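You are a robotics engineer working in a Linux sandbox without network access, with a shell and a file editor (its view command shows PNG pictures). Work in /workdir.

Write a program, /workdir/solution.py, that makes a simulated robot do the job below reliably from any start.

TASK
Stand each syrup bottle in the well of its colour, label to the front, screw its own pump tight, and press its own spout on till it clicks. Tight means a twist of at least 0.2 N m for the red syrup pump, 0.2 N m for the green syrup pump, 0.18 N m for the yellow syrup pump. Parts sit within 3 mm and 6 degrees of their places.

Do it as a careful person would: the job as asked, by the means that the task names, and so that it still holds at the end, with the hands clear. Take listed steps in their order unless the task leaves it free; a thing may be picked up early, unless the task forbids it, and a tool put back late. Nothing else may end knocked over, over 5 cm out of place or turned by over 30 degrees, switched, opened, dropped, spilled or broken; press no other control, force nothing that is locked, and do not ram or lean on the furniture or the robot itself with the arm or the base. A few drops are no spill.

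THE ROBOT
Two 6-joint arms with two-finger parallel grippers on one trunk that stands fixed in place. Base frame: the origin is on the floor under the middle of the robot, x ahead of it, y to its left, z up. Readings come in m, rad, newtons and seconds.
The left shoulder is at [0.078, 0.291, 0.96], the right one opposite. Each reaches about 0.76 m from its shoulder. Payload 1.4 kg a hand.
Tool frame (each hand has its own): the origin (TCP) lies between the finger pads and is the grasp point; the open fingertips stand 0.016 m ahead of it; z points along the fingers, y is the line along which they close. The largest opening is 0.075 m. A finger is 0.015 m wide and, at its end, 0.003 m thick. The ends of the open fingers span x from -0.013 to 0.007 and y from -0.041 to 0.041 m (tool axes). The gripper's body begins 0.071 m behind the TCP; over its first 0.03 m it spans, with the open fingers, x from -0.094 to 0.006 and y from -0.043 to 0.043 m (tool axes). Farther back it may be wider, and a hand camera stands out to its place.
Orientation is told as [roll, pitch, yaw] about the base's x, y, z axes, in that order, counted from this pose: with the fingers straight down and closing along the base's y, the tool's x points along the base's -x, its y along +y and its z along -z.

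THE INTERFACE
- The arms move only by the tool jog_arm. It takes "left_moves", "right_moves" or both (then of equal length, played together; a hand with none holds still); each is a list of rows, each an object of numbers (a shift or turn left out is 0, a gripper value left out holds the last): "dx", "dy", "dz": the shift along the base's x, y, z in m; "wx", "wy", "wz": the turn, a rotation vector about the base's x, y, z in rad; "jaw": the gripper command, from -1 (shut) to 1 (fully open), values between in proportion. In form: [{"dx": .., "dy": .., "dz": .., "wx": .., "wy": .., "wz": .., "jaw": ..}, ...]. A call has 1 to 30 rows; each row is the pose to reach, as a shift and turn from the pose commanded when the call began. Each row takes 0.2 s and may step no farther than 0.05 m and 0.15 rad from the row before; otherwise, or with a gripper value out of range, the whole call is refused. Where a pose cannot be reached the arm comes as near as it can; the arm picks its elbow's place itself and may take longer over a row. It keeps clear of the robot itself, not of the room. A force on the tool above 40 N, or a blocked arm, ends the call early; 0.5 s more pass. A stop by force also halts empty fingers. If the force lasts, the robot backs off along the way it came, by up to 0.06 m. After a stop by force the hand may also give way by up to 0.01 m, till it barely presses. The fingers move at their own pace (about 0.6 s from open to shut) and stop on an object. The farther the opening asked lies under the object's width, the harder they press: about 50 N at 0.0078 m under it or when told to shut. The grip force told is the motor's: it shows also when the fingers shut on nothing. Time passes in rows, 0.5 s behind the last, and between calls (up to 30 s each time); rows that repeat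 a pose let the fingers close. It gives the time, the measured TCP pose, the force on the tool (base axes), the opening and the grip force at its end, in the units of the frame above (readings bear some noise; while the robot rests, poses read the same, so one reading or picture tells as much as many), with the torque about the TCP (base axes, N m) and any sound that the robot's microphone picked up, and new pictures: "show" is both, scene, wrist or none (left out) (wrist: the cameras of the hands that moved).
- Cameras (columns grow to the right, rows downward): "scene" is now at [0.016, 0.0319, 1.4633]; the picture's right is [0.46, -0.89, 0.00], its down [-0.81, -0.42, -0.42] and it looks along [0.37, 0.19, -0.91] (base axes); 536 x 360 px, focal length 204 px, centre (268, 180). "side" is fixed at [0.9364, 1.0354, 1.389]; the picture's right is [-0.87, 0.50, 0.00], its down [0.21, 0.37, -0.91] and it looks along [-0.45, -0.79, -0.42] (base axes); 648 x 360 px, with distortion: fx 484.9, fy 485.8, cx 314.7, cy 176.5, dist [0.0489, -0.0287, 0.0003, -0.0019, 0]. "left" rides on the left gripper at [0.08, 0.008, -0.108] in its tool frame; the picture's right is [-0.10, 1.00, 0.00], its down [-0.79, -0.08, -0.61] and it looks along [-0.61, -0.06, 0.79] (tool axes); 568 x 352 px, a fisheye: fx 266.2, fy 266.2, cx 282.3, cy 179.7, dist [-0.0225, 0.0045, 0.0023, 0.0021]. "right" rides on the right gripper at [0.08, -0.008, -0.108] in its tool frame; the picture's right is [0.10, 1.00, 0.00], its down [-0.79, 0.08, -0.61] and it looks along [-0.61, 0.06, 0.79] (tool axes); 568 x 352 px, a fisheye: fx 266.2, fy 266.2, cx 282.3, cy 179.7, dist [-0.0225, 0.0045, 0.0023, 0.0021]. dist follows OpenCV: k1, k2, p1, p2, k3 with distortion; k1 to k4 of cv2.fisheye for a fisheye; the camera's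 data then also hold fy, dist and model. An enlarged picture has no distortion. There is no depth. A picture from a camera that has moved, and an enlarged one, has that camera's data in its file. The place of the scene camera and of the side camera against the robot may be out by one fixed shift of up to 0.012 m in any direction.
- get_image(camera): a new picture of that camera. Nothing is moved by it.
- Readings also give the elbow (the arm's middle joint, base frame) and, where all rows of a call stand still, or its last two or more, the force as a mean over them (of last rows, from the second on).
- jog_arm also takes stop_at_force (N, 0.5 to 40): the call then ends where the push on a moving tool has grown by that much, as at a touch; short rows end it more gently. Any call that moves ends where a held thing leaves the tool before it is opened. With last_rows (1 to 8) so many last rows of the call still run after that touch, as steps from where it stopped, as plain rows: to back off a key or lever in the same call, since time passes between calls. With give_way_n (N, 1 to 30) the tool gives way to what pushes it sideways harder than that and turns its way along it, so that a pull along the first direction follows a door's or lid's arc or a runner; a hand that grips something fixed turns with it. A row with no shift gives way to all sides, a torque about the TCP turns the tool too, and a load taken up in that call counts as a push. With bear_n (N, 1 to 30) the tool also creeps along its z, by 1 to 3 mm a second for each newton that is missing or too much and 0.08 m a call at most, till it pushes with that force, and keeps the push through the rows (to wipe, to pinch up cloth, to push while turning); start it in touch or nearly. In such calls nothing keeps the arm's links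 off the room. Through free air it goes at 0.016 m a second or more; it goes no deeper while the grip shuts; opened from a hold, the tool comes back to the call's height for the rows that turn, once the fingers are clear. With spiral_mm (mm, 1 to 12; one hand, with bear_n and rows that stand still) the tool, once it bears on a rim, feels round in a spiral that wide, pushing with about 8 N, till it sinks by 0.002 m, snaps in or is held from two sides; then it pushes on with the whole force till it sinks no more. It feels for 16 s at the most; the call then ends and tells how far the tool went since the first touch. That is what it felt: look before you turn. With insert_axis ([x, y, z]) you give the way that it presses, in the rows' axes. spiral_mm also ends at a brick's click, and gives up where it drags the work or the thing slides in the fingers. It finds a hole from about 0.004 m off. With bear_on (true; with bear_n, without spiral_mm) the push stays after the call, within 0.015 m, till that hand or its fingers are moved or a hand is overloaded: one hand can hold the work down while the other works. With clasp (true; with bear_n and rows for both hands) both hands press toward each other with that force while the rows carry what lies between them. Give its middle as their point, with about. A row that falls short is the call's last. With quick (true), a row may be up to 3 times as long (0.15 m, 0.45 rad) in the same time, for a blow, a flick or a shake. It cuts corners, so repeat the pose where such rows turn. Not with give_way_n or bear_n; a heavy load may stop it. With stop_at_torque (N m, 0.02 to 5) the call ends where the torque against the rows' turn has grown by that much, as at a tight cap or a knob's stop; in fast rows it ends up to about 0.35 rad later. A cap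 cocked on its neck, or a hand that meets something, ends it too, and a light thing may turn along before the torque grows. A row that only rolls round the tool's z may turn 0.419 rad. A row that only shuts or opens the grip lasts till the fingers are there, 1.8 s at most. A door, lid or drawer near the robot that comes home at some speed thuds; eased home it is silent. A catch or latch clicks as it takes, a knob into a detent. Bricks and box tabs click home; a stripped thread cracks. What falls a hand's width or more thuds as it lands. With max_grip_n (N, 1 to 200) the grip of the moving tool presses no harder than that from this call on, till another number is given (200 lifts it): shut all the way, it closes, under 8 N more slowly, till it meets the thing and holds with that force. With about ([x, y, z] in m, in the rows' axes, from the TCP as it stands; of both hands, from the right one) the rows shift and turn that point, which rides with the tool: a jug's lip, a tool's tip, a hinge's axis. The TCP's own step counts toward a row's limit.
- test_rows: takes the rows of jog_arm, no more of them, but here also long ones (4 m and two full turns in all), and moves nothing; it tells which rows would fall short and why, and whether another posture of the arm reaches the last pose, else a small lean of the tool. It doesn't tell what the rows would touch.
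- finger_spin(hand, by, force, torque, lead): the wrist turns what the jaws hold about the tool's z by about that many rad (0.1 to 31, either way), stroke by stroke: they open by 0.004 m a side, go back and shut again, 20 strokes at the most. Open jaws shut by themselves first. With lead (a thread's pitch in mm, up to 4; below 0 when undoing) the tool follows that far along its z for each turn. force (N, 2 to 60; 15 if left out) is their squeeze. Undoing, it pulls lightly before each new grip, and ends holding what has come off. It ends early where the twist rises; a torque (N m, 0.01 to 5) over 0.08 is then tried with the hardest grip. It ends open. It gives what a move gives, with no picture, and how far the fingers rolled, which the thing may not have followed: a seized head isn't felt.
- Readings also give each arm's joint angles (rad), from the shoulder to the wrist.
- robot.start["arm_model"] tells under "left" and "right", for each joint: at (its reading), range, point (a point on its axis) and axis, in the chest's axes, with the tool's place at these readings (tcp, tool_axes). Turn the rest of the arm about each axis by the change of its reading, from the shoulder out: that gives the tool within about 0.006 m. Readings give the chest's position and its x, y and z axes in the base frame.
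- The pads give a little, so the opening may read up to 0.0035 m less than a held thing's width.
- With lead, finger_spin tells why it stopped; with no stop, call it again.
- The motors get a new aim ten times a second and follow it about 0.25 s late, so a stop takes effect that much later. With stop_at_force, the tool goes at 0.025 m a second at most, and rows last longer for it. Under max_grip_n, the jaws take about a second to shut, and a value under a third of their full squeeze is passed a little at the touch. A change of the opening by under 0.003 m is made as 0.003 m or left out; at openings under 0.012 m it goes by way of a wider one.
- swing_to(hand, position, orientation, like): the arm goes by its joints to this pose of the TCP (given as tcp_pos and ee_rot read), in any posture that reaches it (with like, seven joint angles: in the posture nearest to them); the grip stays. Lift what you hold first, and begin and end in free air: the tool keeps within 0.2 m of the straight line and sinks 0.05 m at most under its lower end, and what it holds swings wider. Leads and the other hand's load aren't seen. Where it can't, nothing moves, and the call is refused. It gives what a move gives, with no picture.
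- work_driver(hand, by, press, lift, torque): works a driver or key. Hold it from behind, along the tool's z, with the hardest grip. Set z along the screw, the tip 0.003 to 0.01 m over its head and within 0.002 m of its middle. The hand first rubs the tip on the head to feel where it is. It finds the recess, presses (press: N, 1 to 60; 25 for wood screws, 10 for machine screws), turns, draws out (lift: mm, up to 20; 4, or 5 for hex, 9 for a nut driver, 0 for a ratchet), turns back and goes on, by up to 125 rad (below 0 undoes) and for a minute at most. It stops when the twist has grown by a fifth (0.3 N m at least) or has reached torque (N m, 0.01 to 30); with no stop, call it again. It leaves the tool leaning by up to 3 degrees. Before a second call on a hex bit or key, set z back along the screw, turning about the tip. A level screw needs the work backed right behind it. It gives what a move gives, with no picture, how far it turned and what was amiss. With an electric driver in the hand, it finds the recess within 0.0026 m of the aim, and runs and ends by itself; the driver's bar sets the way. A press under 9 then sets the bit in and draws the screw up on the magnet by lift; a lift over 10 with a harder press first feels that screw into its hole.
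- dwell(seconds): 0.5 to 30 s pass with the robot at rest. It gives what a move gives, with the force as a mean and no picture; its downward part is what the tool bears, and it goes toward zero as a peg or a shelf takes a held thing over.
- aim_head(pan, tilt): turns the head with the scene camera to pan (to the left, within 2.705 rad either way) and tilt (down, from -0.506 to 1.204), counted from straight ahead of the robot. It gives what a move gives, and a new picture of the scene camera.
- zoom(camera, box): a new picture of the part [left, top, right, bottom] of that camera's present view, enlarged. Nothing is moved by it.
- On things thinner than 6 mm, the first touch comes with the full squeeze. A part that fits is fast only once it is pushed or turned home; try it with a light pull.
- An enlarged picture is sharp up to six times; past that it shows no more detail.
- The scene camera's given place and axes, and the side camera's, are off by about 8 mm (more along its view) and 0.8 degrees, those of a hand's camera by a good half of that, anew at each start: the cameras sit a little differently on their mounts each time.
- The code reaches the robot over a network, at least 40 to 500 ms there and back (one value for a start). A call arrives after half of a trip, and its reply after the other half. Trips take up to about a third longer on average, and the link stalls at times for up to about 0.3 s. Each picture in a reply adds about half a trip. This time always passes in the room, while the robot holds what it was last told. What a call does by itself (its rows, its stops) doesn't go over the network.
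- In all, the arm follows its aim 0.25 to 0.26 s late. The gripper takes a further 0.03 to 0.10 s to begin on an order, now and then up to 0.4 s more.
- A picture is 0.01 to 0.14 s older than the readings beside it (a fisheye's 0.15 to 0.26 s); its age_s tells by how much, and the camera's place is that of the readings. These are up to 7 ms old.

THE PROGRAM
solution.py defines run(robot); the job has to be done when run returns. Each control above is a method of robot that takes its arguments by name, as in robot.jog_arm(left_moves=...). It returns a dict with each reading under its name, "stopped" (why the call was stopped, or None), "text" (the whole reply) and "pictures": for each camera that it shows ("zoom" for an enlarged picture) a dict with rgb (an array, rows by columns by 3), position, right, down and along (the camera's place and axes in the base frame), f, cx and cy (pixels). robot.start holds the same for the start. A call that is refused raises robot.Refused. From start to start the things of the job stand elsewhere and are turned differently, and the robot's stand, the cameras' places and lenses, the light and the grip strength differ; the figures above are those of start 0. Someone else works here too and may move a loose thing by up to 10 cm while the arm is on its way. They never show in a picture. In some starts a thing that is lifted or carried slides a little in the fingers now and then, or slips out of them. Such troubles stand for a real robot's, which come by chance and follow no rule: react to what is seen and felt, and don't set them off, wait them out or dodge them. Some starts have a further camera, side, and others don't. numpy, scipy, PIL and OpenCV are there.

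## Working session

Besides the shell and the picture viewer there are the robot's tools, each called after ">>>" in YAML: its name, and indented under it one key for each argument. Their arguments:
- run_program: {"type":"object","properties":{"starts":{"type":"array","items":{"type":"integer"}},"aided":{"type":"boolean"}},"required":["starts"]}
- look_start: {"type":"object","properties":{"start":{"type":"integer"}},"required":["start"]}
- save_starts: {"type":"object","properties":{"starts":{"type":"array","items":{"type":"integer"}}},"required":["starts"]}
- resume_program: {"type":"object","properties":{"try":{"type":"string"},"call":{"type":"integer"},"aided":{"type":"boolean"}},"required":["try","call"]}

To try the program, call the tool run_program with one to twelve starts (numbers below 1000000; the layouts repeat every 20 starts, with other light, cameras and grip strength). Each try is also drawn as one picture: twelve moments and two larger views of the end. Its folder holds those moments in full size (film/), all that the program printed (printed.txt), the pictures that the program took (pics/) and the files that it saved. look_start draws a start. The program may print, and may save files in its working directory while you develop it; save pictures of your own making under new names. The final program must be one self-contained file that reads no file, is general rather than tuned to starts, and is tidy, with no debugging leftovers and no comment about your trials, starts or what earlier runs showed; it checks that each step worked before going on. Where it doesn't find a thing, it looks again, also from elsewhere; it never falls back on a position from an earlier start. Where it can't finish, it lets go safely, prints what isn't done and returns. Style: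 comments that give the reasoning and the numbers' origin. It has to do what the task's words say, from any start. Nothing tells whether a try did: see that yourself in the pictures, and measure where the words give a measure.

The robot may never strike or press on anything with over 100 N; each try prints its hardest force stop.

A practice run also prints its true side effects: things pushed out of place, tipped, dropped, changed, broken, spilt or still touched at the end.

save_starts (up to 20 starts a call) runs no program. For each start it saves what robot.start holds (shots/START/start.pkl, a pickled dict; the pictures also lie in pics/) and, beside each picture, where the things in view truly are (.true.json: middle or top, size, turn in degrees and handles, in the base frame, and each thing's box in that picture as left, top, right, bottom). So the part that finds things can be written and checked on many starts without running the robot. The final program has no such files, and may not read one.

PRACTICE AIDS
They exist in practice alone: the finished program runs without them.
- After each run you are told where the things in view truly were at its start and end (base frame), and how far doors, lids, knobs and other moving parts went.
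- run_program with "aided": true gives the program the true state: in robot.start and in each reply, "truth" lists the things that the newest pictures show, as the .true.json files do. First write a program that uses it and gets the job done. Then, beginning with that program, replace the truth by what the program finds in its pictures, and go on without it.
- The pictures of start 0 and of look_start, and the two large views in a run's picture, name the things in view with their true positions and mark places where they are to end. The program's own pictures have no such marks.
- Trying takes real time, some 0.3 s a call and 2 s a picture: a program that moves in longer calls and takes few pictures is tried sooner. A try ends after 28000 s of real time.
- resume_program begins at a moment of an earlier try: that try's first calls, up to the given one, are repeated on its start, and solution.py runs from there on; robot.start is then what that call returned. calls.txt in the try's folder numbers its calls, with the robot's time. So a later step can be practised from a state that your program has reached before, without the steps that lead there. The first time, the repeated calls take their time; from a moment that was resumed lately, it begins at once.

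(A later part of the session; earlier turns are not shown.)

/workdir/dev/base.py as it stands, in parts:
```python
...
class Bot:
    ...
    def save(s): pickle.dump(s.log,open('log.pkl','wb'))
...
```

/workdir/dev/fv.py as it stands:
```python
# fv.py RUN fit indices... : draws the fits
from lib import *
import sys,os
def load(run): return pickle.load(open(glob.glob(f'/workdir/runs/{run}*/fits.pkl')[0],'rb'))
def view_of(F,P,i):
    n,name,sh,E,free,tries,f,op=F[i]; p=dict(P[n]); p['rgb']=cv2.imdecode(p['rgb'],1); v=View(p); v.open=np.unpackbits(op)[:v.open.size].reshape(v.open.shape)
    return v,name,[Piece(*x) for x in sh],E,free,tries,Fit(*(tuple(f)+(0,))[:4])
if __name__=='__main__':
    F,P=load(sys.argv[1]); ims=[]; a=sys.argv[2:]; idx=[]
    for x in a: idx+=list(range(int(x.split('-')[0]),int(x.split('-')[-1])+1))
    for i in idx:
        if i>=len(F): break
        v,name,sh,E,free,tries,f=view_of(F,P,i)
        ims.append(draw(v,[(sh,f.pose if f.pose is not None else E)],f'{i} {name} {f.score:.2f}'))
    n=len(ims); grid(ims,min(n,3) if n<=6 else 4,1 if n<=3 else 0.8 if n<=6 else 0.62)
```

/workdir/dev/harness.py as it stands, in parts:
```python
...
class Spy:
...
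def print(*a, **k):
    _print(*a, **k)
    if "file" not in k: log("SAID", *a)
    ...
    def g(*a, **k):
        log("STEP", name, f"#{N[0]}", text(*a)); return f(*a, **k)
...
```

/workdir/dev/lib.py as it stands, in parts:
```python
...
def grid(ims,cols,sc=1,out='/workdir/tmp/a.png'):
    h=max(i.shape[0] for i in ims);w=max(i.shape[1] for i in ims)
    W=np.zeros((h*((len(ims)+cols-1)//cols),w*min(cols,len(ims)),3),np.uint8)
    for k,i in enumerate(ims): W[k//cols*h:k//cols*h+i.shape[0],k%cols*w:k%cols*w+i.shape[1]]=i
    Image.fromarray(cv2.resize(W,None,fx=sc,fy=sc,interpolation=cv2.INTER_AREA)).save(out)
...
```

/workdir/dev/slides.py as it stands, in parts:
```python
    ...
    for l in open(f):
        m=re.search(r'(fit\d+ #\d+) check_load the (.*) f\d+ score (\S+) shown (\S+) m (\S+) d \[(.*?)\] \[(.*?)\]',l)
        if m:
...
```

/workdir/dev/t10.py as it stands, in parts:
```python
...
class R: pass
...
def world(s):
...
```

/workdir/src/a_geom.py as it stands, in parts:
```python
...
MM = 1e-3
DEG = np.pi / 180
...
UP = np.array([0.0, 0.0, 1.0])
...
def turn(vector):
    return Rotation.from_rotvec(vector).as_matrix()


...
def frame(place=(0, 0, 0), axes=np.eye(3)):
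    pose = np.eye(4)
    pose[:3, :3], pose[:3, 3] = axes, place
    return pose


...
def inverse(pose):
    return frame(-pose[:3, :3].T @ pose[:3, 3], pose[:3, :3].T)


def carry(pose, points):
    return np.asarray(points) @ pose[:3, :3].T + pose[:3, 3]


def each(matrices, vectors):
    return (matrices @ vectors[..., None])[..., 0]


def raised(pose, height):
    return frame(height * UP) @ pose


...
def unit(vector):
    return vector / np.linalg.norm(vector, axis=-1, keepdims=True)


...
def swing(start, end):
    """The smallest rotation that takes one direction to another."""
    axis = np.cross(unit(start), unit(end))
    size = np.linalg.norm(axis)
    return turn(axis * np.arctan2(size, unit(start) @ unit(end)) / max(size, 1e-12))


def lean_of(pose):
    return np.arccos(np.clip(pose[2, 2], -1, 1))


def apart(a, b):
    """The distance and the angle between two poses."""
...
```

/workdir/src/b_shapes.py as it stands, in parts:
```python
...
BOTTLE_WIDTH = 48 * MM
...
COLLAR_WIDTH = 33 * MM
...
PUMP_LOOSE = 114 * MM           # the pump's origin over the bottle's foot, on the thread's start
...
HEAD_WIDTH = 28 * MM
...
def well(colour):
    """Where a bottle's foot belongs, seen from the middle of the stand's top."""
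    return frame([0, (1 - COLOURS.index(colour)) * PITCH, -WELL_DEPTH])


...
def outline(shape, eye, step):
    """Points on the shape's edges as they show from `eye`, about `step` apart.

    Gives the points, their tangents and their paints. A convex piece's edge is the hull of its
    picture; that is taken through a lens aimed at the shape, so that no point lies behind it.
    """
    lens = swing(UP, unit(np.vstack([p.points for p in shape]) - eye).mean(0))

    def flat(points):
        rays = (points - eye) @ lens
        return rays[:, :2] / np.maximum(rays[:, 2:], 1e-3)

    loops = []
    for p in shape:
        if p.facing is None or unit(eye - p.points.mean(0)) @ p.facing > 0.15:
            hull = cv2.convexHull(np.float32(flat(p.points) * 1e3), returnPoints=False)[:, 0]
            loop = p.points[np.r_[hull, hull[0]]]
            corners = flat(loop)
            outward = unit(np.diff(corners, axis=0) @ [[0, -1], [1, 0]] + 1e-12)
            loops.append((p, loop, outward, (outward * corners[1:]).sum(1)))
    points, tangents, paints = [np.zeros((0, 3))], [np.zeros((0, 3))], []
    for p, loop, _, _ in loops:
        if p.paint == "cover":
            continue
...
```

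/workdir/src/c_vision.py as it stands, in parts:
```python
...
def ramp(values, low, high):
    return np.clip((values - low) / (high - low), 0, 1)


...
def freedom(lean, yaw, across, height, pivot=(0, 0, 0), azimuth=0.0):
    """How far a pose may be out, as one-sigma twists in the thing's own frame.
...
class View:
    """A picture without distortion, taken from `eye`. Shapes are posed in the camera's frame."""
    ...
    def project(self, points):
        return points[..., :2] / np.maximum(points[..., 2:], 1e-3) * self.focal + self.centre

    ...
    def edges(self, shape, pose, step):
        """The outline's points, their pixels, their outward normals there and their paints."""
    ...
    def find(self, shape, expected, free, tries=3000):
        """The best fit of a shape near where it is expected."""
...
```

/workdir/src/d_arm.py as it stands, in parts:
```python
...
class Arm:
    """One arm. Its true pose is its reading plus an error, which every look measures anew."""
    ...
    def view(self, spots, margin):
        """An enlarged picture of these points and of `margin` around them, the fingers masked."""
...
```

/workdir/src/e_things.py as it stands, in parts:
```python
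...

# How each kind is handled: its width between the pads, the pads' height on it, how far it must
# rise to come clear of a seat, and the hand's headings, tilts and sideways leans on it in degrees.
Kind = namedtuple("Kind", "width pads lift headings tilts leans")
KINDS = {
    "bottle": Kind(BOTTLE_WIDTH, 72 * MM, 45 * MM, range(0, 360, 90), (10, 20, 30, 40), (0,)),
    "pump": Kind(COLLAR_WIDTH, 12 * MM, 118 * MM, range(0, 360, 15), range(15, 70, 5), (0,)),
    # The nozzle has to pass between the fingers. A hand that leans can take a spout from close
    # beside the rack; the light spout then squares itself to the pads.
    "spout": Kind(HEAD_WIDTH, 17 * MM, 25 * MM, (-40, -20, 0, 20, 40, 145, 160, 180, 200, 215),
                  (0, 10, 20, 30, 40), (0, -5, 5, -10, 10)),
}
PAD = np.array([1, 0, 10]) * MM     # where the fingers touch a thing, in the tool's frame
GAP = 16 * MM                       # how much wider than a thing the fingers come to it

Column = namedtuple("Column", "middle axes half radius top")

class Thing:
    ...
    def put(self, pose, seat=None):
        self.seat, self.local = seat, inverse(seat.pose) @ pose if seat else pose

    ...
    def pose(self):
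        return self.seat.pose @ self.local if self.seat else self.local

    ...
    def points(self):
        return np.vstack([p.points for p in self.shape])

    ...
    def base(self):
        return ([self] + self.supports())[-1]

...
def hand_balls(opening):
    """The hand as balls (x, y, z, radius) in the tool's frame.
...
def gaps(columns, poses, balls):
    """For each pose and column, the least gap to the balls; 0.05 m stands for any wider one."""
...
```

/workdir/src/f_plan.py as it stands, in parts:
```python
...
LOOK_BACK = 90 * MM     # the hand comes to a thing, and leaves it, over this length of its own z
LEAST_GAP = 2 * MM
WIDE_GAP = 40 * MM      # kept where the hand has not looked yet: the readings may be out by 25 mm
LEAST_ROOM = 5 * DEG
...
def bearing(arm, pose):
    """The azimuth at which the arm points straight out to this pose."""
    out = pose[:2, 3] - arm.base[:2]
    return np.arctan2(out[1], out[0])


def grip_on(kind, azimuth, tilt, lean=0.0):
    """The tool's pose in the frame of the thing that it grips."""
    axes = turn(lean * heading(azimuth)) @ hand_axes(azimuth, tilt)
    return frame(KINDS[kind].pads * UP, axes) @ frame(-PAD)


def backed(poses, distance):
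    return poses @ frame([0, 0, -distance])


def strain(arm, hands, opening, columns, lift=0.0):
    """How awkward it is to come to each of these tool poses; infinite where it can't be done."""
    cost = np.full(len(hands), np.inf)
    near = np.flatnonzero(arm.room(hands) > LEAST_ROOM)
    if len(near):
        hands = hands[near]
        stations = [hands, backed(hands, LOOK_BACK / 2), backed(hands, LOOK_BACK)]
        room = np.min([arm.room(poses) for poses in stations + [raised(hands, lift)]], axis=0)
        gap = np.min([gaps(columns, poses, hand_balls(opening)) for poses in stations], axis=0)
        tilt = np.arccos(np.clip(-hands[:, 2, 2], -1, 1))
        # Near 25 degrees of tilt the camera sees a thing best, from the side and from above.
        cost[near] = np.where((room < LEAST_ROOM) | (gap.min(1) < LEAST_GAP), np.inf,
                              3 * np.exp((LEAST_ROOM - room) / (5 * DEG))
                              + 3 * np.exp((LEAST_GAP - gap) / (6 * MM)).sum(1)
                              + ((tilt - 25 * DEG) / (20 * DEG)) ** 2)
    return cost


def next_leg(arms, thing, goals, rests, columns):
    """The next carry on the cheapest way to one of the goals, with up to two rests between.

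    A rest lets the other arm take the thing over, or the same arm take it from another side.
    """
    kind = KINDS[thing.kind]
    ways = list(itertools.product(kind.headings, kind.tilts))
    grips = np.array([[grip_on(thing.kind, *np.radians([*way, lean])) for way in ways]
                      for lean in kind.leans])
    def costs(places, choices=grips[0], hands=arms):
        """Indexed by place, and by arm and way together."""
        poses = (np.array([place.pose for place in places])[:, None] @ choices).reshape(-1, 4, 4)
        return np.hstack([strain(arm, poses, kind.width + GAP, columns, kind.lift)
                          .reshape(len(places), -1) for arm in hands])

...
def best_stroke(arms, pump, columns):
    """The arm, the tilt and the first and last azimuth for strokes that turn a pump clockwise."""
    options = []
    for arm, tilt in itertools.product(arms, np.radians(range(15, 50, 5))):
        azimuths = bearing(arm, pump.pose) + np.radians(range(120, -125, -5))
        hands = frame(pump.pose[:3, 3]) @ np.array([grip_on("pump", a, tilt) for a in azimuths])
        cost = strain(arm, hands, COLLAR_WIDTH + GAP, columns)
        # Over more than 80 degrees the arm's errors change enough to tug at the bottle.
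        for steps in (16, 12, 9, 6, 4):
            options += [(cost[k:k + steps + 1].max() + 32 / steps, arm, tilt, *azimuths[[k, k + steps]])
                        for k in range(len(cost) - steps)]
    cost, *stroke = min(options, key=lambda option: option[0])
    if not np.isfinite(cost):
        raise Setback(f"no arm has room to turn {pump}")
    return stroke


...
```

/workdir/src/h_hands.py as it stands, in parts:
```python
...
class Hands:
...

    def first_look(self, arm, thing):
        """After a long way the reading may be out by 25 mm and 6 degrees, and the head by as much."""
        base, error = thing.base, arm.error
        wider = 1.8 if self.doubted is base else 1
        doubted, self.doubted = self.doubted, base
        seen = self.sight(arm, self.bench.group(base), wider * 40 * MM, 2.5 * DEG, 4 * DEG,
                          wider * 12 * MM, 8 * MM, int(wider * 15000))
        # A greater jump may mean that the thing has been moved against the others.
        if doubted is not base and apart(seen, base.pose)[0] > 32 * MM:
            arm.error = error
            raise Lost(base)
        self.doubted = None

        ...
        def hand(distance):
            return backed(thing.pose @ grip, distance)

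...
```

View /workdir/tmp/a.png

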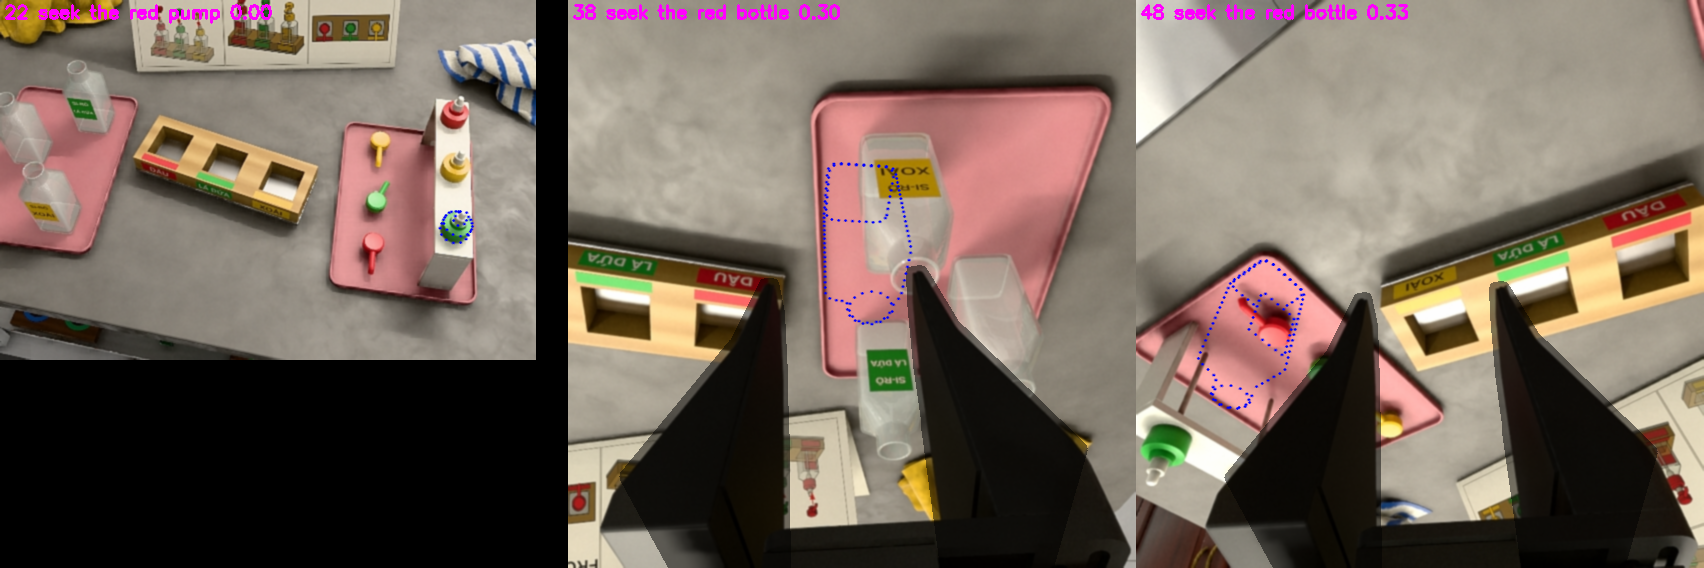

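```bash
cd /workdir/dev; cat lib.py | head -40; cat > t20.py <<'E'
from fv import *
F,P=load('034_start59')
ims=[]
v0=None
for i in (210,212,225,238):
    v,name,sh,E,free,tries,f=view_of(F,P,i)
    p=P[F[i][0]]
    if v0 is None: c=carry(E,[0,0,0.005]); 
    # camera-frame of each zoom is the same as the hand camera's; crop about the same ray
    u=v.project(c); s=v.focal/c[2]*0.035
    M=np.array([[2*s/400,0,u[0]-s],[0,2*s/400,u[1]-s]])
    ims.append(cv2.warpAffine(np.uint8(np.clip(v.rgb*1.5,0,255)),M,(400,400),flags=cv2.WARP_INVERSE_MAP|cv2.INTER_CUBIC)); v0=v
from PIL import Image
Image.fromarray(np.hstack(ims)).save('/workdir/tmp/a.png')
E
python3 t20.py; grep -E "TRUE" ../runs/034_start59/log.txt | head -3
```

```text
import glob,pickle,json,time
from PIL import Image
for _f in sorted(glob.glob('/workdir/src/[a-y]_*.py')): exec(compile(open(_f).read(),_f,'exec'))
np.set_printoptions(precision=4,suppress=True,linewidth=200)
def draw(v,items,txt='',sc=1):
    im=np.clip(v.rgb,0,255).astype(np.uint8).copy(); im[v.open==0]//=2
    if sc!=1: im=cv2.resize(im,None,fx=sc,fy=sc,interpolation=cv2.INTER_CUBIC)
    for sh,T in items:
        if T is None: continue
        for u in v.edges(sh,T,np.linalg.norm(T[:3,3])/v.focal*7/sc)[1]:
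            if abs(u).max()<5000: cv2.circle(im,tuple(np.round(((u+.5)*sc-.5)*16).astype(int)),12,(0,0,255),-1,cv2.LINE_AA,4)
    cv2.putText(im,txt,(4,18),0,0.6,(255,0,255),2)
    return im
def grid(ims,cols,sc=1,out='/workdir/tmp/a.png'):
    h=max(i.shape[0] for i in ims);w=max(i.shape[1] for i in ims)
    W=np.zeros((h*((len(ims)+cols-1)//cols),w*min(cols,len(ims)),3),np.uint8)
    for k,i in enumerate(ims): W[k//cols*h:k//cols*h+i.shape[0],k%cols*w:k%cols*w+i.shape[1]]=i
    Image.fromarray(cv2.resize(W,None,fx=sc,fy=sc,interpolation=cv2.INTER_AREA)).save(out)
def true_pose(t):
    n=t['name']; c=np.array(t['centre']); y=(t['yaw']+90)*DEG
    if 'stand' in n: return upright([c[0],c[1],0.767],y)
    if 'bottle' in n: return upright(c-[0,0,0.06],y)
    if 'spout' in n: return upright(c-[0,0,0.011]+0.0145*heading(y)*0,y)
    return upright(c+[0,0,0.0255],y)
def shape_of(n):
    c=n.split()[0]
    return stand_shape() if 'stand' in n else bottle_shape(c) if 'bottle' in n else spout_shape(c) if 'spout' in n else pump_shape(c)
def pic(run,n):
    j=json.load(open(f'/workdir/runs/{run}/pics/{n}.json')); j['rgb']=np.array(Image.open(f'/workdir/runs/{run}/pics/{n}.png').convert('RGB')); return j
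```

View /workdir/tmp/a.png

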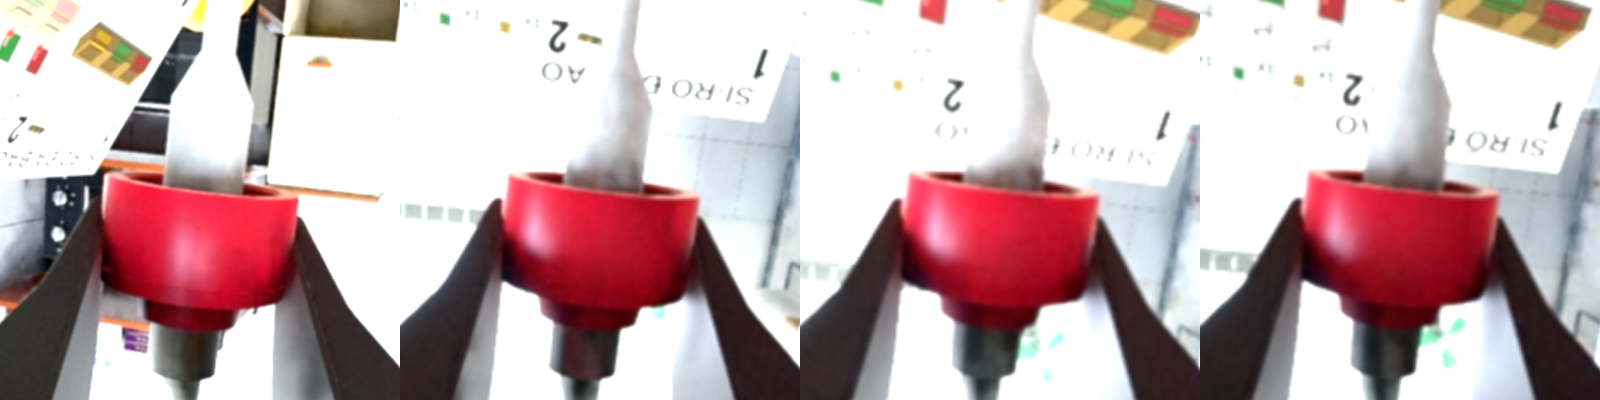

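```bash
cd /workdir; cp -r src tmp/src_v2; cat dev/t10.py | head -70
```

```text
from lib import *
from kin import truth
import sys
class R: pass
def mk(k,c,P):
    t=Thing(k,c); t.put(P); return t
def world(s):
    T=truth(s); th={}
    for n,t in T.items():
        c=n.split()[0]; P=true_pose(t)
        if 'stand' in n: th['stand']=mk('stand',None,P)
        elif 'tray' in n: continue
        elif 'bottle' in n: th['bottle',c]=mk('bottle',c,P)
        elif 'spout' in n: th['spout',c]=mk('spout',c,P@frame([0.0145,0,0]))
        else: th['pump',c]=mk('pump',c,P)
    d=th['pump','red'].pose[:3,3]-th['pump','green'].pose[:3,3]
    th['rack']=mk('rack',None,upright(th['pump','yellow'].pose[:3,3],np.arctan2(d[1],d[0])))
    for c in COLOURS: th['pump',c].put(th['pump',c].pose,th['rack'])
    return th
if __name__=='__main__':
  for s in range(20):
    r=R(); r.start=pickle.load(open(f'../shots/{s}/start.pkl','rb')); arms=[Arm(r,'left'),Arm(r,'right')]
    try: th=world(s); [th[k,c] for k in KINDS for c in COLOURS]
    except KeyError as e: print(s,'missing',e); continue
    out=[];t0=time.time(); rack=th['rack']
    for kind in KINDS:
        todo=sorted(COLOURS,key=lambda c:-np.linalg.norm((th['stand'].pose@well(c))[:2,3]-[0.06,-0.3 if kind=='pump' else 0])); n=0
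        while todo:
            c=todo.pop(0); n+=1
            t=th[kind,c]
            cols=[k for o in th.values() if o is not t for k in o.columns()]
            if kind=='bottle': goals=[Rest(well(c),th['stand'])]
            if kind=='pump': goals=[Rest(upright(0.110*UP,y*DEG),th['bottle',c]) for y in range(0,360,15)]
            if kind=='spout': goals=[Rest(upright(SPOUT_HOME*UP,yaw_of(inverse(th['pump',c].pose)@th['stand'].pose)),th['pump',c])]
            if kind=='pump': rests=[Rest(h@upright((0,0,0),y*DEG),rack) for y in range(0,360,15) for h in holes() if all(apart(th['pump',o].pose,rack.pose@h)[0]>0.02 for o in COLOURS if o!=c)]
            else:
                sp=np.array([frame([x,y,0.73]) for x in np.arange(0.34,0.56,0.04) for y in np.arange(-0.2,0.45,0.04)])
                sp=sp[gaps(cols,sp,np.zeros((1,4))).min(1)>0.045]
                rests=[Rest(p@upright((0,0,0),y*DEG),None) for p in sp for y in range(0,360,30)]
            txt=''
            for k in range(4):
                try: leg=next_leg(arms,t,goals,rests,cols)
                except Setback as e:
                    if n<6: txt+='later'; todo.append(c)
                    else: txt+='FAIL'; t.put(goals[0].pose,goals[0].seat)
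                    break
                txt+=leg.arm.side[0].upper()+'%d'%round(np.arccos(min(1,-leg.grip[2,2]))/DEG)
                t.put(leg.rest.pose,leg.rest.seat)
                if any(leg.rest is g for g in goals):
                    if kind=='pump':
                        a,ti,a0,a1=best_stroke(arms,t,cols); txt+='(%s%d,%d)'%(a.side[0],round(ti/DEG),round((a0-a1)/DEG))
                    break
            out.append(c[0]+':'+txt)
        out.append('|')
    print(s,' '.join(out),'%.1fs'%(time.time()-t0),flush=True)
```

```bash
cd /workdir; python3 - <<'E'
import re
def sub(f,a,b,n=1):
    s=open(f).read(); assert s.count(a)>=1,(f,a); assert n==0 or s.count(a)==n,(f,a,s.count(a)); open(f,'w').write(s.replace(a,b))
B='src/b_shapes.py'
sub(B,'''    lens = swing(UP, unit(np.vstack([p.points for p in shape]) - eye).mean(0))
''','''    lens = swing(UP, unit(np.vstack([p.points for p in shape if p.paint != "cover"]) - eye).mean(0))
''')
sub(B,'''        if p.facing is None or unit(eye - p.points.mean(0)) @ p.facing > 0.15:
''','''        ahead = (unit(p.points - eye) @ lens[:, 2]).min() > 0.05
        if ahead and (p.facing is None or unit(eye - p.points.mean(0)) @ p.facing > 0.15):
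''')
sub('src/a_geom.py','''def lean_of(pose):
    return np.arccos(np.clip(pose[2, 2], -1, 1))


''','')
F='src/f_plan.py'
s=open(F).read(); a=s.index('def strain('); b=s.index('def next_leg(')
s=s[:a]+'''def drawn_out(arm, poses, pivots, height, sway):
    """Poses after a rise along an axis through the pivots that leans toward the arm's base."""
    leans = turn(sway * np.cross(UP, unit((arm.base - pivots) * [1, 1, 0])))
    drawn = poses.copy()
    drawn[..., :3, :3] = leans @ poses[..., :3, :3]
    drawn[..., :3, 3] = pivots + each(leans, poses[..., :3, 3] - pivots + height * UP)
    return drawn


def stretch(arm, hands):
    """How awkward these tool poses are for the arm and for its camera."""
    room = arm.room(hands)
    # Near 25 degrees of tilt the camera sees a thing best, from the side and from above.
    tilt = np.arccos(np.clip(-hands[:, 2, 2], -1, 1))
    return np.where(room < LEAST_ROOM, np.inf,
                    3 * np.exp(-abs(room - LEAST_ROOM) / (5 * DEG)) + (tilt / (20 * DEG) - 1.25) ** 2)


def lifting(arm, hands, kind):
    """For each of a kind's sways, how awkward it is to lift such a thing from these tool poses."""
    return np.array([stretch(arm, drawn_out(arm, hands, hands[:, :3, 3], kind.lift, sway * DEG))
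                     + sway / 20 for sway in kind.sways])


def strain(arm, hands, kind, columns, lift=True):
    """How awkward it is to come to each of these tool poses; infinite where it can't be done."""
    cost = stretch(arm, hands)
    near = np.flatnonzero(np.isfinite(cost))
    if len(near):
        hands = hands[near]
        stations = [hands, backed(hands, LOOK_BACK / 2), backed(hands, LOOK_BACK)]
        reaches = [stretch(arm, poses) for poses in stations]
        if lift:
            reaches += [stretch(arm, raised(hands, STRAIGHT)), lifting(arm, hands, kind).min(0)]
        balls = hand_balls(kind.width + GAP)
        gap = np.min([gaps(columns, poses, balls) for poses in stations], axis=0)
        crowding = 3 * np.exp((LEAST_GAP - gap) / (6 * MM)).sum(1)
        cost[near] = np.where(gap.min(1) < LEAST_GAP, np.inf, np.max(reaches, axis=0) + crowding)
    return cost


def way_out(arm, kind, hand, pivot):
    """Tells the tool's pose at any height on its way out of a seat, or into it.

    An arm can't lift a pump straight up by its tube's length from a far place. Once the thick
    body is out, the pump may lean, as long as the tube passes through the middle of the hole.
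    """
    sway = kind.sways[lifting(arm, hand[None], kind).argmin()] * DEG
    return lambda height: drawn_out(arm, hand, pivot, height, sway * ramp(height, STRAIGHT, 100 * MM))


'''+s[b:]
s=s.replace('strain(arm, poses, kind.width + GAP, columns, kind.lift)','strain(arm, poses, kind, columns)')
s=s.replace('cost = strain(arm, hands, COLLAR_WIDTH + GAP, columns)','cost = strain(arm, hands, KINDS["pump"], columns, lift=False)')
s=s.replace('LEAST_GAP = 2 * MM\n','STRAIGHT = 30 * MM      # a thing leaves its seat straight up for at least this far\nLEAST_GAP = 2 * MM\n')
open(F,'w').write(s)
E_='src/e_things.py'
s=open(E_).read(); a=s.index('# How each kind'); b=s.index('PAD = ')
s=s[:a]+'''# How each kind is handled: its width between the pads, the pads' height on it, how far it must
# rise to come clear of a seat, and in degrees how far it may sway on that way, and the hand's
# headings, tilts and sideways leans on it.
Kind = namedtuple("Kind", "width pads lift sways headings tilts leans")
KINDS = {
    "bottle": Kind(BOTTLE_WIDTH, 72 * MM, 45 * MM, (0,), range(0, 360, 90), (10, 20, 30, 40), (0,)),
    # Beyond 40 degrees of tilt the tube's tip is out of the camera's view.
    "pump": Kind(COLLAR_WIDTH, 12 * MM, 118 * MM, range(0, 30, 5), range(0, 360, 15),
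                 range(15, 45, 5), (0,)),
    # The nozzle has to pass between the fingers. A hand that leans can take a spout from close
    # beside the rack; the light spout then squares itself to the pads.
    "spout": Kind(HEAD_WIDTH, 17 * MM, 25 * MM, (0,), (-40, -20, 0, 20, 40, 145, 160, 180, 200, 215),
                  (0, 10, 20, 30, 40), (0, -5, 5, -10, 10)),
}
'''+s[b:]
open(E_,'w').write(s)
s=open('dev/t10.py').read()
s=s.replace("                t.put(leg.rest.pose,leg.rest.seat)\n","""                if kind=='pump':
                    K=KINDS[kind]; txt+='[%d,%d]'%tuple(K.sways[lifting(leg.arm,(P@leg.grip)[None],K).argmin()] for P in (t.pose,leg.rest.pose))
                t.put(leg.rest.pose,leg.rest.seat)
""")
open('dev/t10.py','w').write(s)
E
cd dev; python3 t10.py
```

```text
0 r:L30 g:L20 y:L20 | r:later g:R35[0,10](l25,80) y:R30[0,0](l25,80) r:R30[0,0]L35[10,0](l25,80) | r:L30 g:L40 y:L40 | 2.0s
1 r:L30 g:L20 y:L20 | r:R40[0,5](l30,80) g:L30[10,0](l25,80) y:R30[0,5](l25,80) | r:L31 g:L22 y:L31 | 6.1s
2 r:L30 g:L20 y:L30 | r:later g:R35[0,10](l30,80) y:R30[0,0](r30,80) r:later r:later r:FAIL | r:L40 g:L40 y:R40 | 2.1s
3 r:L30 g:L30 y:L30 | r:R40[0,10](l35,80) g:R30[0,5](l30,80) y:R25[0,0](r25,80) | r:L40 g:R30L30 y:R30R30 | 4.7s
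4 r:L30 g:L20 y:L30 | r:later g:L35[10,0](l30,80) y:R30[0,10](l35,80) r:R30[5,0]L35[10,0](l30,80) | r:L30 g:L40 y:R40 | 1.5s
5 r:L30 g:L30 y:L30 | r:later g:R35[0,5](l35,80) y:R30[0,0](r30,80) r:later r:later r:FAIL | r:L40 g:R5L30 y:R40L30 | 5.7s
6 y:L30 g:L30 r:L30 | r:R35[0,5](l25,80) g:R30[0,5](l25,80) y:R30[0,5](r30,80) | y:R30 g:R30 r:L40 | 1.2s
7 y:L30 g:L30 r:L30 | r:later g:R40[0,10](l25,80) y:R35[0,10](l35,80) r:R30[5,0]L40[5,0](l25,80) | y:R40 g:R30L30 r:L30 | 3.5s
8 y:L30 g:L30L30 r:L20 | y:R40[0,10](l30,80) g:R30[0,5](l25,80) r:R35[0,0](l25,80) | y:R30L30 g:R40 r:R30 | 2.8s
9 r:L30 g:L20 y:L20 | r:later g:R30[0,10](l25,80) y:R30[0,0](l25,80) r:R30[5,0]L35[10,0](l25,80) | r:L30 g:L40 y:R30L30 | 3.5s
10 r:L20 g:L20 y:L30 | r:later g:L30[10,0](l25,80) y:R30[0,10](l25,80) r:R25[5,0]L30[10,0](l25,80) | r:L20 g:L30 y:L40 | 1.8s
11 y:L20 g:L30L30 r:L20 | y:R40[0,10](l25,80) g:R30[0,10](l25,80) r:R35[0,0](l25,80) | y:L40 g:L30L20 r:R30 | 3.8s
12 r:L30 g:L20 y:L30 | r:later g:L30[10,0](l25,80) y:R30[0,10](l25,80) r:R30[5,0]L30[10,0](l25,80) | r:L30 g:L30 y:L40 | 1.8s
13 r:L30 g:L20 y:L30 | r:later g:R30[0,10](l30,80) y:R30[0,0](l25,80) r:R30[5,0]L40[10,0](l35,80) | r:L40 g:L40 y:R30L30 | 3.6s
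14 r:L20 g:L20 y:L30 | r:later g:L35[10,0](l25,80) y:R35[0,10](l30,80) r:R30[10,0]L35[10,0](l25,80) | r:L30 g:R30L30 y:L40 | 3.4s
15 y:L20 g:L30L30 r:L10 | y:R40[0,10](l30,80) g:R30[0,5](l25,80) r:R30[5,0](l25,80) | y:R30L30 g:R30 r:R30 | 3.3s
16 r:L30 g:L20 y:L30 | r:later g:R30[0,10](l30,80) y:R30[0,0](r30,80) r:later r:later r:FAIL | r:L40 g:L40 y:R40 | 3.9s
17 y:L20 g:L30L30 r:L10 | y:later g:R30[0,10](l25,80) r:R30[5,0](l25,80) y:later y:later y:FAIL | y:R30L30 g:R40 r:R30 | 4.3s
18 r:L40 g:L20L30 y:L20 | r:R40[0,5](l40,80) g:R30[0,10](l30,80) y:R35[0,5](l25,80) | r:R20R40 g:R30L30 y:R30L30 | 7.2s
19 r:L30 g:L20 y:L30 | r:later g:R40[0,5](l35,80) y:R30[0,5](l30,80) r:later r:later r:FAIL | r:L40 g:L41 y:R30L30 | 5.7s
```

```bash
cd /workdir; sed -i 's/range(15, 45, 5), (0,)),/range(15, 60, 5), (0,)),/' src/e_things.py; cd dev; python3 t10.py | cut -d'|' -f2 | cat -n | sed -n '3p;6p;17p;18p;20p'; cat > t21.py <<'E'
from t10 import *
for s in (2,5,16,17,19):
    r=R(); r.start=pickle.load(open(f'../shots/{s}/start.pkl','rb')); arms=[Arm(r,'left'),Arm(r,'right')]
    th=world(s); c='yellow' if s==17 else 'red'
    P=th['pump',c].pose; Q=th['stand'].pose@well(c)@frame(PUMP_LOOSE*UP)
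    for nm,X in (('rack',P),('well',Q)):
      for a in arms:
        b=bearing(a,X); o=[]
        for t in (25,30,35,40,45,50):
            H=frame(X[:3,3])@grip_on('pump',b,t*DEG)
            o.append('%d:%.0f/%.0f'%(t,a.room(H[None])[0]/DEG,a.room(raised(H,0.03)[None])[0]/DEG))
        print(s,nm,X[:2,3].round(3),a.side,' '.join(o))
E
python3 t21.py | grep -v "rack.*left"
```

```text
     3	 r:R50[0,10](l30,80) g:R35[0,10](l30,80) y:R30[0,0](r30,80) 
     6	 r:R50[0,10](l35,80) g:R35[0,5](l30,80) y:R30[0,0](r30,80) 
    17	 r:R45[0,10](l30,80) g:R30[0,10](l30,80) y:R30[0,0](r30,80) 
    18	 y:R45[0,10](l30,80) g:R30[0,10](l25,80) r:R30[5,0](l25,80) 
    20	 r:later g:R40[0,5](l35,80) y:R30[0,5](l30,80) r:R30[5,0]L45[10,0](l40,80) 
2 rack [ 0.568 -0.222] right 25:20/17 30:27/24 35:35/32 40:42/39 45:49/46 50:56/53
2 well [0.534 0.14 ] left 25:22/18 30:30/26 35:37/33 40:44/41 45:51/48 50:58/55
2 well [0.534 0.14 ] right 25:-25/-27 30:-17/-20 35:-10/-13 40:-3/-5 45:4/2 50:11/9
5 rack [ 0.622 -0.225] right 25:3/0 30:10/8 35:18/15 40:25/22 45:32/29 50:39/36
5 well [0.567 0.101] left 25:8/5 30:16/12 35:23/20 40:30/27 45:37/34 50:44/41
5 well [0.567 0.101] right 25:-24/-27 30:-17/-20 35:-10/-12 40:-2/-5 45:5/2 50:11/9
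16 rack [ 0.574 -0.238] right 25:19/16 30:26/23 35:33/30 40:41/38 45:48/45 50:55/52
16 well [0.518 0.13 ] left 25:26/22 30:33/29 35:40/37 40:48/44 45:55/51 50:58/58
16 well [0.518 0.13 ] right 25:-19/-22 30:-11/-14 35:-4/-7 40:3/1 45:10/8 50:17/15
17 rack [ 0.487 -0.211] right 25:45/41 30:52/48 35:59/55 40:55/58 45:49/52 50:43/46
17 well [0.505 0.132] left 25:30/26 30:37/33 35:45/41 40:52/48 45:59/55 50:55/58
17 well [0.505 0.132] right 25:-16/-19 30:-8/-11 35:-1/-4 40:6/3 45:13/11 50:20/17
19 rack [ 0.576 -0.239] right 25:18/15 30:26/22 35:33/30 40:40/37 45:47/44 50:54/51
19 well [0.585 0.123] left 25:5/2 30:13/9 35:20/17 40:27/24 45:34/31 50:41/38
19 well [0.585 0.123] right 25:-33/-36 30:-26/-29 35:-19/-21 40:-11/-14 45:-5/-7 50:2/-0
```

```bash
cd /workdir/dev; cat > t22.py <<'E'
from fv import *
F,P=load('034_start48')
# glass-only holds: runs of check_load fits of a bottle whose label does not show
runs=[];last=None;seen=set()
for i,f in enumerate(F):
    if f[1].startswith('first_look') and 'bottle' in f[1]: last=None
    if f[1].startswith('check_load') and 'bottle' in f[1] and f[0] not in seen:
        seen.add(f[0])
        if last is None: last=[]; runs.append(last)
        last.append(i)
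for r in runs:
    v,name,sh,E0,free,tries,f=view_of(F,P,r[0])
    if (v.edges(sh,E0,0.002)[3]==name.split()[2]).any(): continue
    eye=inverse(E0)[:3,3]; az=np.round(np.arctan2(-eye[1],-eye[0])/(np.pi/2))*np.pi/2
    print(name,r[0],len(r))
    for i in r[:7]:
        v,name,sh,E,free,tries,f=view_of(F,P,i)
        if sh[0].points[:,2].min()>0.01: continue
        out=[]
        for dz in (0,5,10):
            X=E0@frame([0,0,dz*MM])
            n=v.find(sh,X,freedom((0.4*DEG,0.7*DEG),0.5*DEG,(1*MM,0.5*MM),1*MM,72*MM*UP,az),1500)
            w=v.find(sh,X,freedom((0.4*DEG,1*DEG),0.5*DEG,(1.5*MM,0.5*MM),7*MM,72*MM*UP,az),3000)
            foot=lambda g:((inverse(E0)@g.pose)[:3,3]@turn(az*UP))[[0,2]]*1e3
            out.append('n%.2f %5.1f %5.1f w%.2f %5.1f %5.1f'%(n.merit,*foot(n),w.merit,*foot(w)))
        print('  ',i,' | '.join(out))
E
python3 t22.py
```

```text
check_load the yellow bottle 82 13
   82 n0.35   1.2   0.6 w0.35   1.2   0.6 | n0.28   0.3   5.6 w0.36   1.2   0.6 | n0.17   0.8  10.5 w0.35   1.3   0.6
   84 n0.18   1.3   0.4 w0.18   1.4   0.4 | n0.15   0.7   5.4 w0.16   1.8  -7.3 | n0.15   0.7   8.7 w0.16   2.0  -7.3
   87 n0.22   0.9   0.3 w0.22   1.1   0.4 | n0.14   0.8   5.4 w0.16  -0.3  12.2 | n0.15  -0.0  11.8 w0.16   0.1   9.1
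   90 n0.28   0.7   0.5 w0.29   0.8   0.5 | n0.21   0.3   1.1 w0.27   0.7   0.5 | n0.16   1.2   7.7 w0.27   0.8   0.5
   93 n0.25  -0.1  -3.6 w0.30   0.4  -4.0 | n0.20   0.6   6.1 w0.30   0.3  -4.0 | n0.20   0.7  10.0 w0.29   0.4  -4.0
   96 n0.26   0.2  -3.9 w0.20   1.4 -14.4 | n0.17   0.0   5.7 w0.29   0.3  -4.0 | n0.17  -0.1  12.2 w0.30   0.3  -4.0
   99 n0.24  -0.2  -3.9 w0.27  -0.0  -4.0 | n0.15  -0.2   4.5 w0.28  -0.0  -4.0 | n0.18   0.2  10.4 w0.27   0.0  -4.0
check_load the green bottle 147 13
   147 n0.28  -0.1   0.5 w0.27  -0.1   0.5 | n0.17   1.1   4.2 w0.18   1.6   4.2 | n0.12  -0.5  12.0 w0.14   2.3  12.6
   149 n0.25  -0.7   0.3 w0.26  -0.7   0.3 | n0.14  -0.3   4.4 w0.24  -0.7   0.3 | n0.15  -0.1   8.4 w0.25  -0.7   0.4
   152 n0.23  -0.6   0.2 w0.24  -0.8   0.2 | n0.16   0.0   7.0 w0.17  -1.1  -9.0 | n0.15  -0.0   9.8 w0.22  -0.7   0.2
   155 n0.25  -0.9   0.3 w0.24  -1.0   0.3 | n0.15  -0.7   5.7 w0.24  -1.0   0.3 | n0.13  -0.6   9.9 w0.15   1.2  12.7
   158 n0.24  -0.9   0.2 w0.24  -1.0   0.3 | n0.15  -0.8   5.6 w0.15  -0.1  -8.3 | n0.15   0.3  12.4 w0.23  -1.1   0.3
   165 n0.33  -0.8   0.1 w0.32  -0.8   0.1 | n0.23   0.6   6.2 w0.31  -0.8   0.1 | n0.15   1.4  10.9 w0.31  -0.8   0.1
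check_load the red bottle 198 6
   198 n0.33   0.8   0.3 w0.33   0.9   0.1 | n0.28   0.6   0.7 w0.33   0.8   0.2 | n0.13   1.0   7.6 w0.33   0.9   0.1
   200 n0.29  -0.4   0.5 w0.29  -0.3   0.5 | n0.23  -0.9   1.3 w0.29  -0.4   0.5 | n0.12   0.1  10.9 w0.28  -0.4   0.5
   203 n0.34  -0.3   0.3 w0.34  -0.3   0.3 | n0.16  -0.1   6.0 w0.34  -0.3   0.3 | n0.17   0.3  10.8 w0.18   1.3  -7.5
   206 n0.33  -0.6   0.3 w0.33  -0.6   0.3 | n0.24  -0.9   1.0 w0.19   0.6  -5.3 | n0.13   0.6  10.2 w0.31  -0.7   0.3
   209 n0.32  -0.4   0.4 w0.32  -0.4   0.3 | n0.16  -0.1   5.7 w0.32  -0.4   0.4 | n0.12   0.1   9.6 w0.31  -0.4   0.4
check_load the green bottle 227 11
   227 n0.37  -1.6  -0.1 w0.37  -1.6  -0.0 | n0.20  -1.9   6.1 w0.36  -1.7  -0.0 | n0.20  -1.5  11.0 w0.35  -1.7  -0.0
   229 n0.29  -0.1  -0.5 w0.30  -0.0  -0.6 | n0.17   1.4   4.2 w0.30  -0.6  -0.4 | n0.19   1.8  10.5 w0.29  -0.2  -0.5
   232 n0.27  -1.5  -0.3 w0.28  -1.8  -0.2 | n0.19  -1.1   3.8 w0.27  -1.9  -0.2 | n0.15  -0.9   9.5 w0.15  -0.4  15.6
   235 n0.29  -1.4  -0.4 w0.30  -1.5  -0.4 | n0.16  -0.7   5.2 w0.26   4.7 -10.2 | n0.18  -0.9  11.1 w0.24   4.5 -10.1
   238 n0.28  -1.0  -0.2 w0.29  -1.5  -0.3 | n0.17  -1.0   5.6 w0.21  -0.1  -4.2 | n0.17  -1.3  10.9 w0.22  -0.2  -3.8
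   245 n0.12  -0.6  -0.5 w0.22   2.3  -8.2 | n0.11   0.7   7.0 w0.21   1.6  -8.1 | n0.13   0.7   9.2 w0.21   2.3  -8.2
check_load the yellow bottle 271 7
   271 n0.36   0.5   1.3 w0.36   0.5   1.3 | n0.32   0.4   1.6 w0.18   1.0  12.8 | n0.15   0.3  11.8 w0.18   1.1  12.5
   273 n0.29   0.7  -1.6 w0.30   1.0  -1.8 | n0.19   0.4   4.4 w0.30   0.9  -1.8 | n0.19   0.4   9.6 w0.19   0.5   9.4
   276 n0.28   0.7  -1.3 w0.29   0.8  -1.5 | n0.21   0.4   5.1 w0.29   0.7  -1.6 | n0.14   0.3  10.8 w0.15   0.1  11.3
   279 n0.31   0.7  -1.3 w0.31   0.9  -1.7 | n0.19   0.6   4.9 w0.31   0.9  -1.7 | n0.17   0.2  10.5 w0.31   0.9  -1.7
   282 n0.24   0.6  -1.0 w0.23   0.8  -1.5 | n0.15   2.1   6.6 w0.20   0.9  -7.8 | n0.18   0.4   9.8 w0.21   1.5  -8.7
   288 n0.27   2.3  -1.3 w0.28   2.5  -1.6 | n0.16  -0.8   3.7 w0.27   2.7  -1.7 | n0.12   1.2  10.3 w0.27   2.5  -1.7
```

```bash
cd /workdir/dev; cat > t23.py <<'E'
from fv import *
ims=[]
for run,lo in (('034_start54',14),('034_start54',196),('034_start48',170)):
    F,P=load(run); n=[k for k in sorted(P) if k>=lo and abs(P[k]['position'][2]-1.46)<0.1]
    ks=[k for k in n if k<=n[0]+2]
    k=max(ks,key=lambda k:P[k]['along'][1]+0) if lo==14 else ks[min(1,len(ks)-1)]
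    p=dict(P[k]); p['rgb']=cv2.imdecode(p['rgb'],1); v=View(p)
    g=cv2.GaussianBlur(v.maps['glass'],(0,0),2)
    s=int(v.focal/0.8*0.09)|1
    th=cv2.morphologyEx(g,cv2.MORPH_TOPHAT,cv2.getStructuringElement(cv2.MORPH_ELLIPSE,(s,s)))
    ims+=[np.uint8(v.rgb),np.dstack([np.uint8(np.clip(th*100,0,255))]*3)]
grid(ims[0::2]+ims[1::2],3,0.85)
E
python3 t23.py
```

```text
(no output)
```

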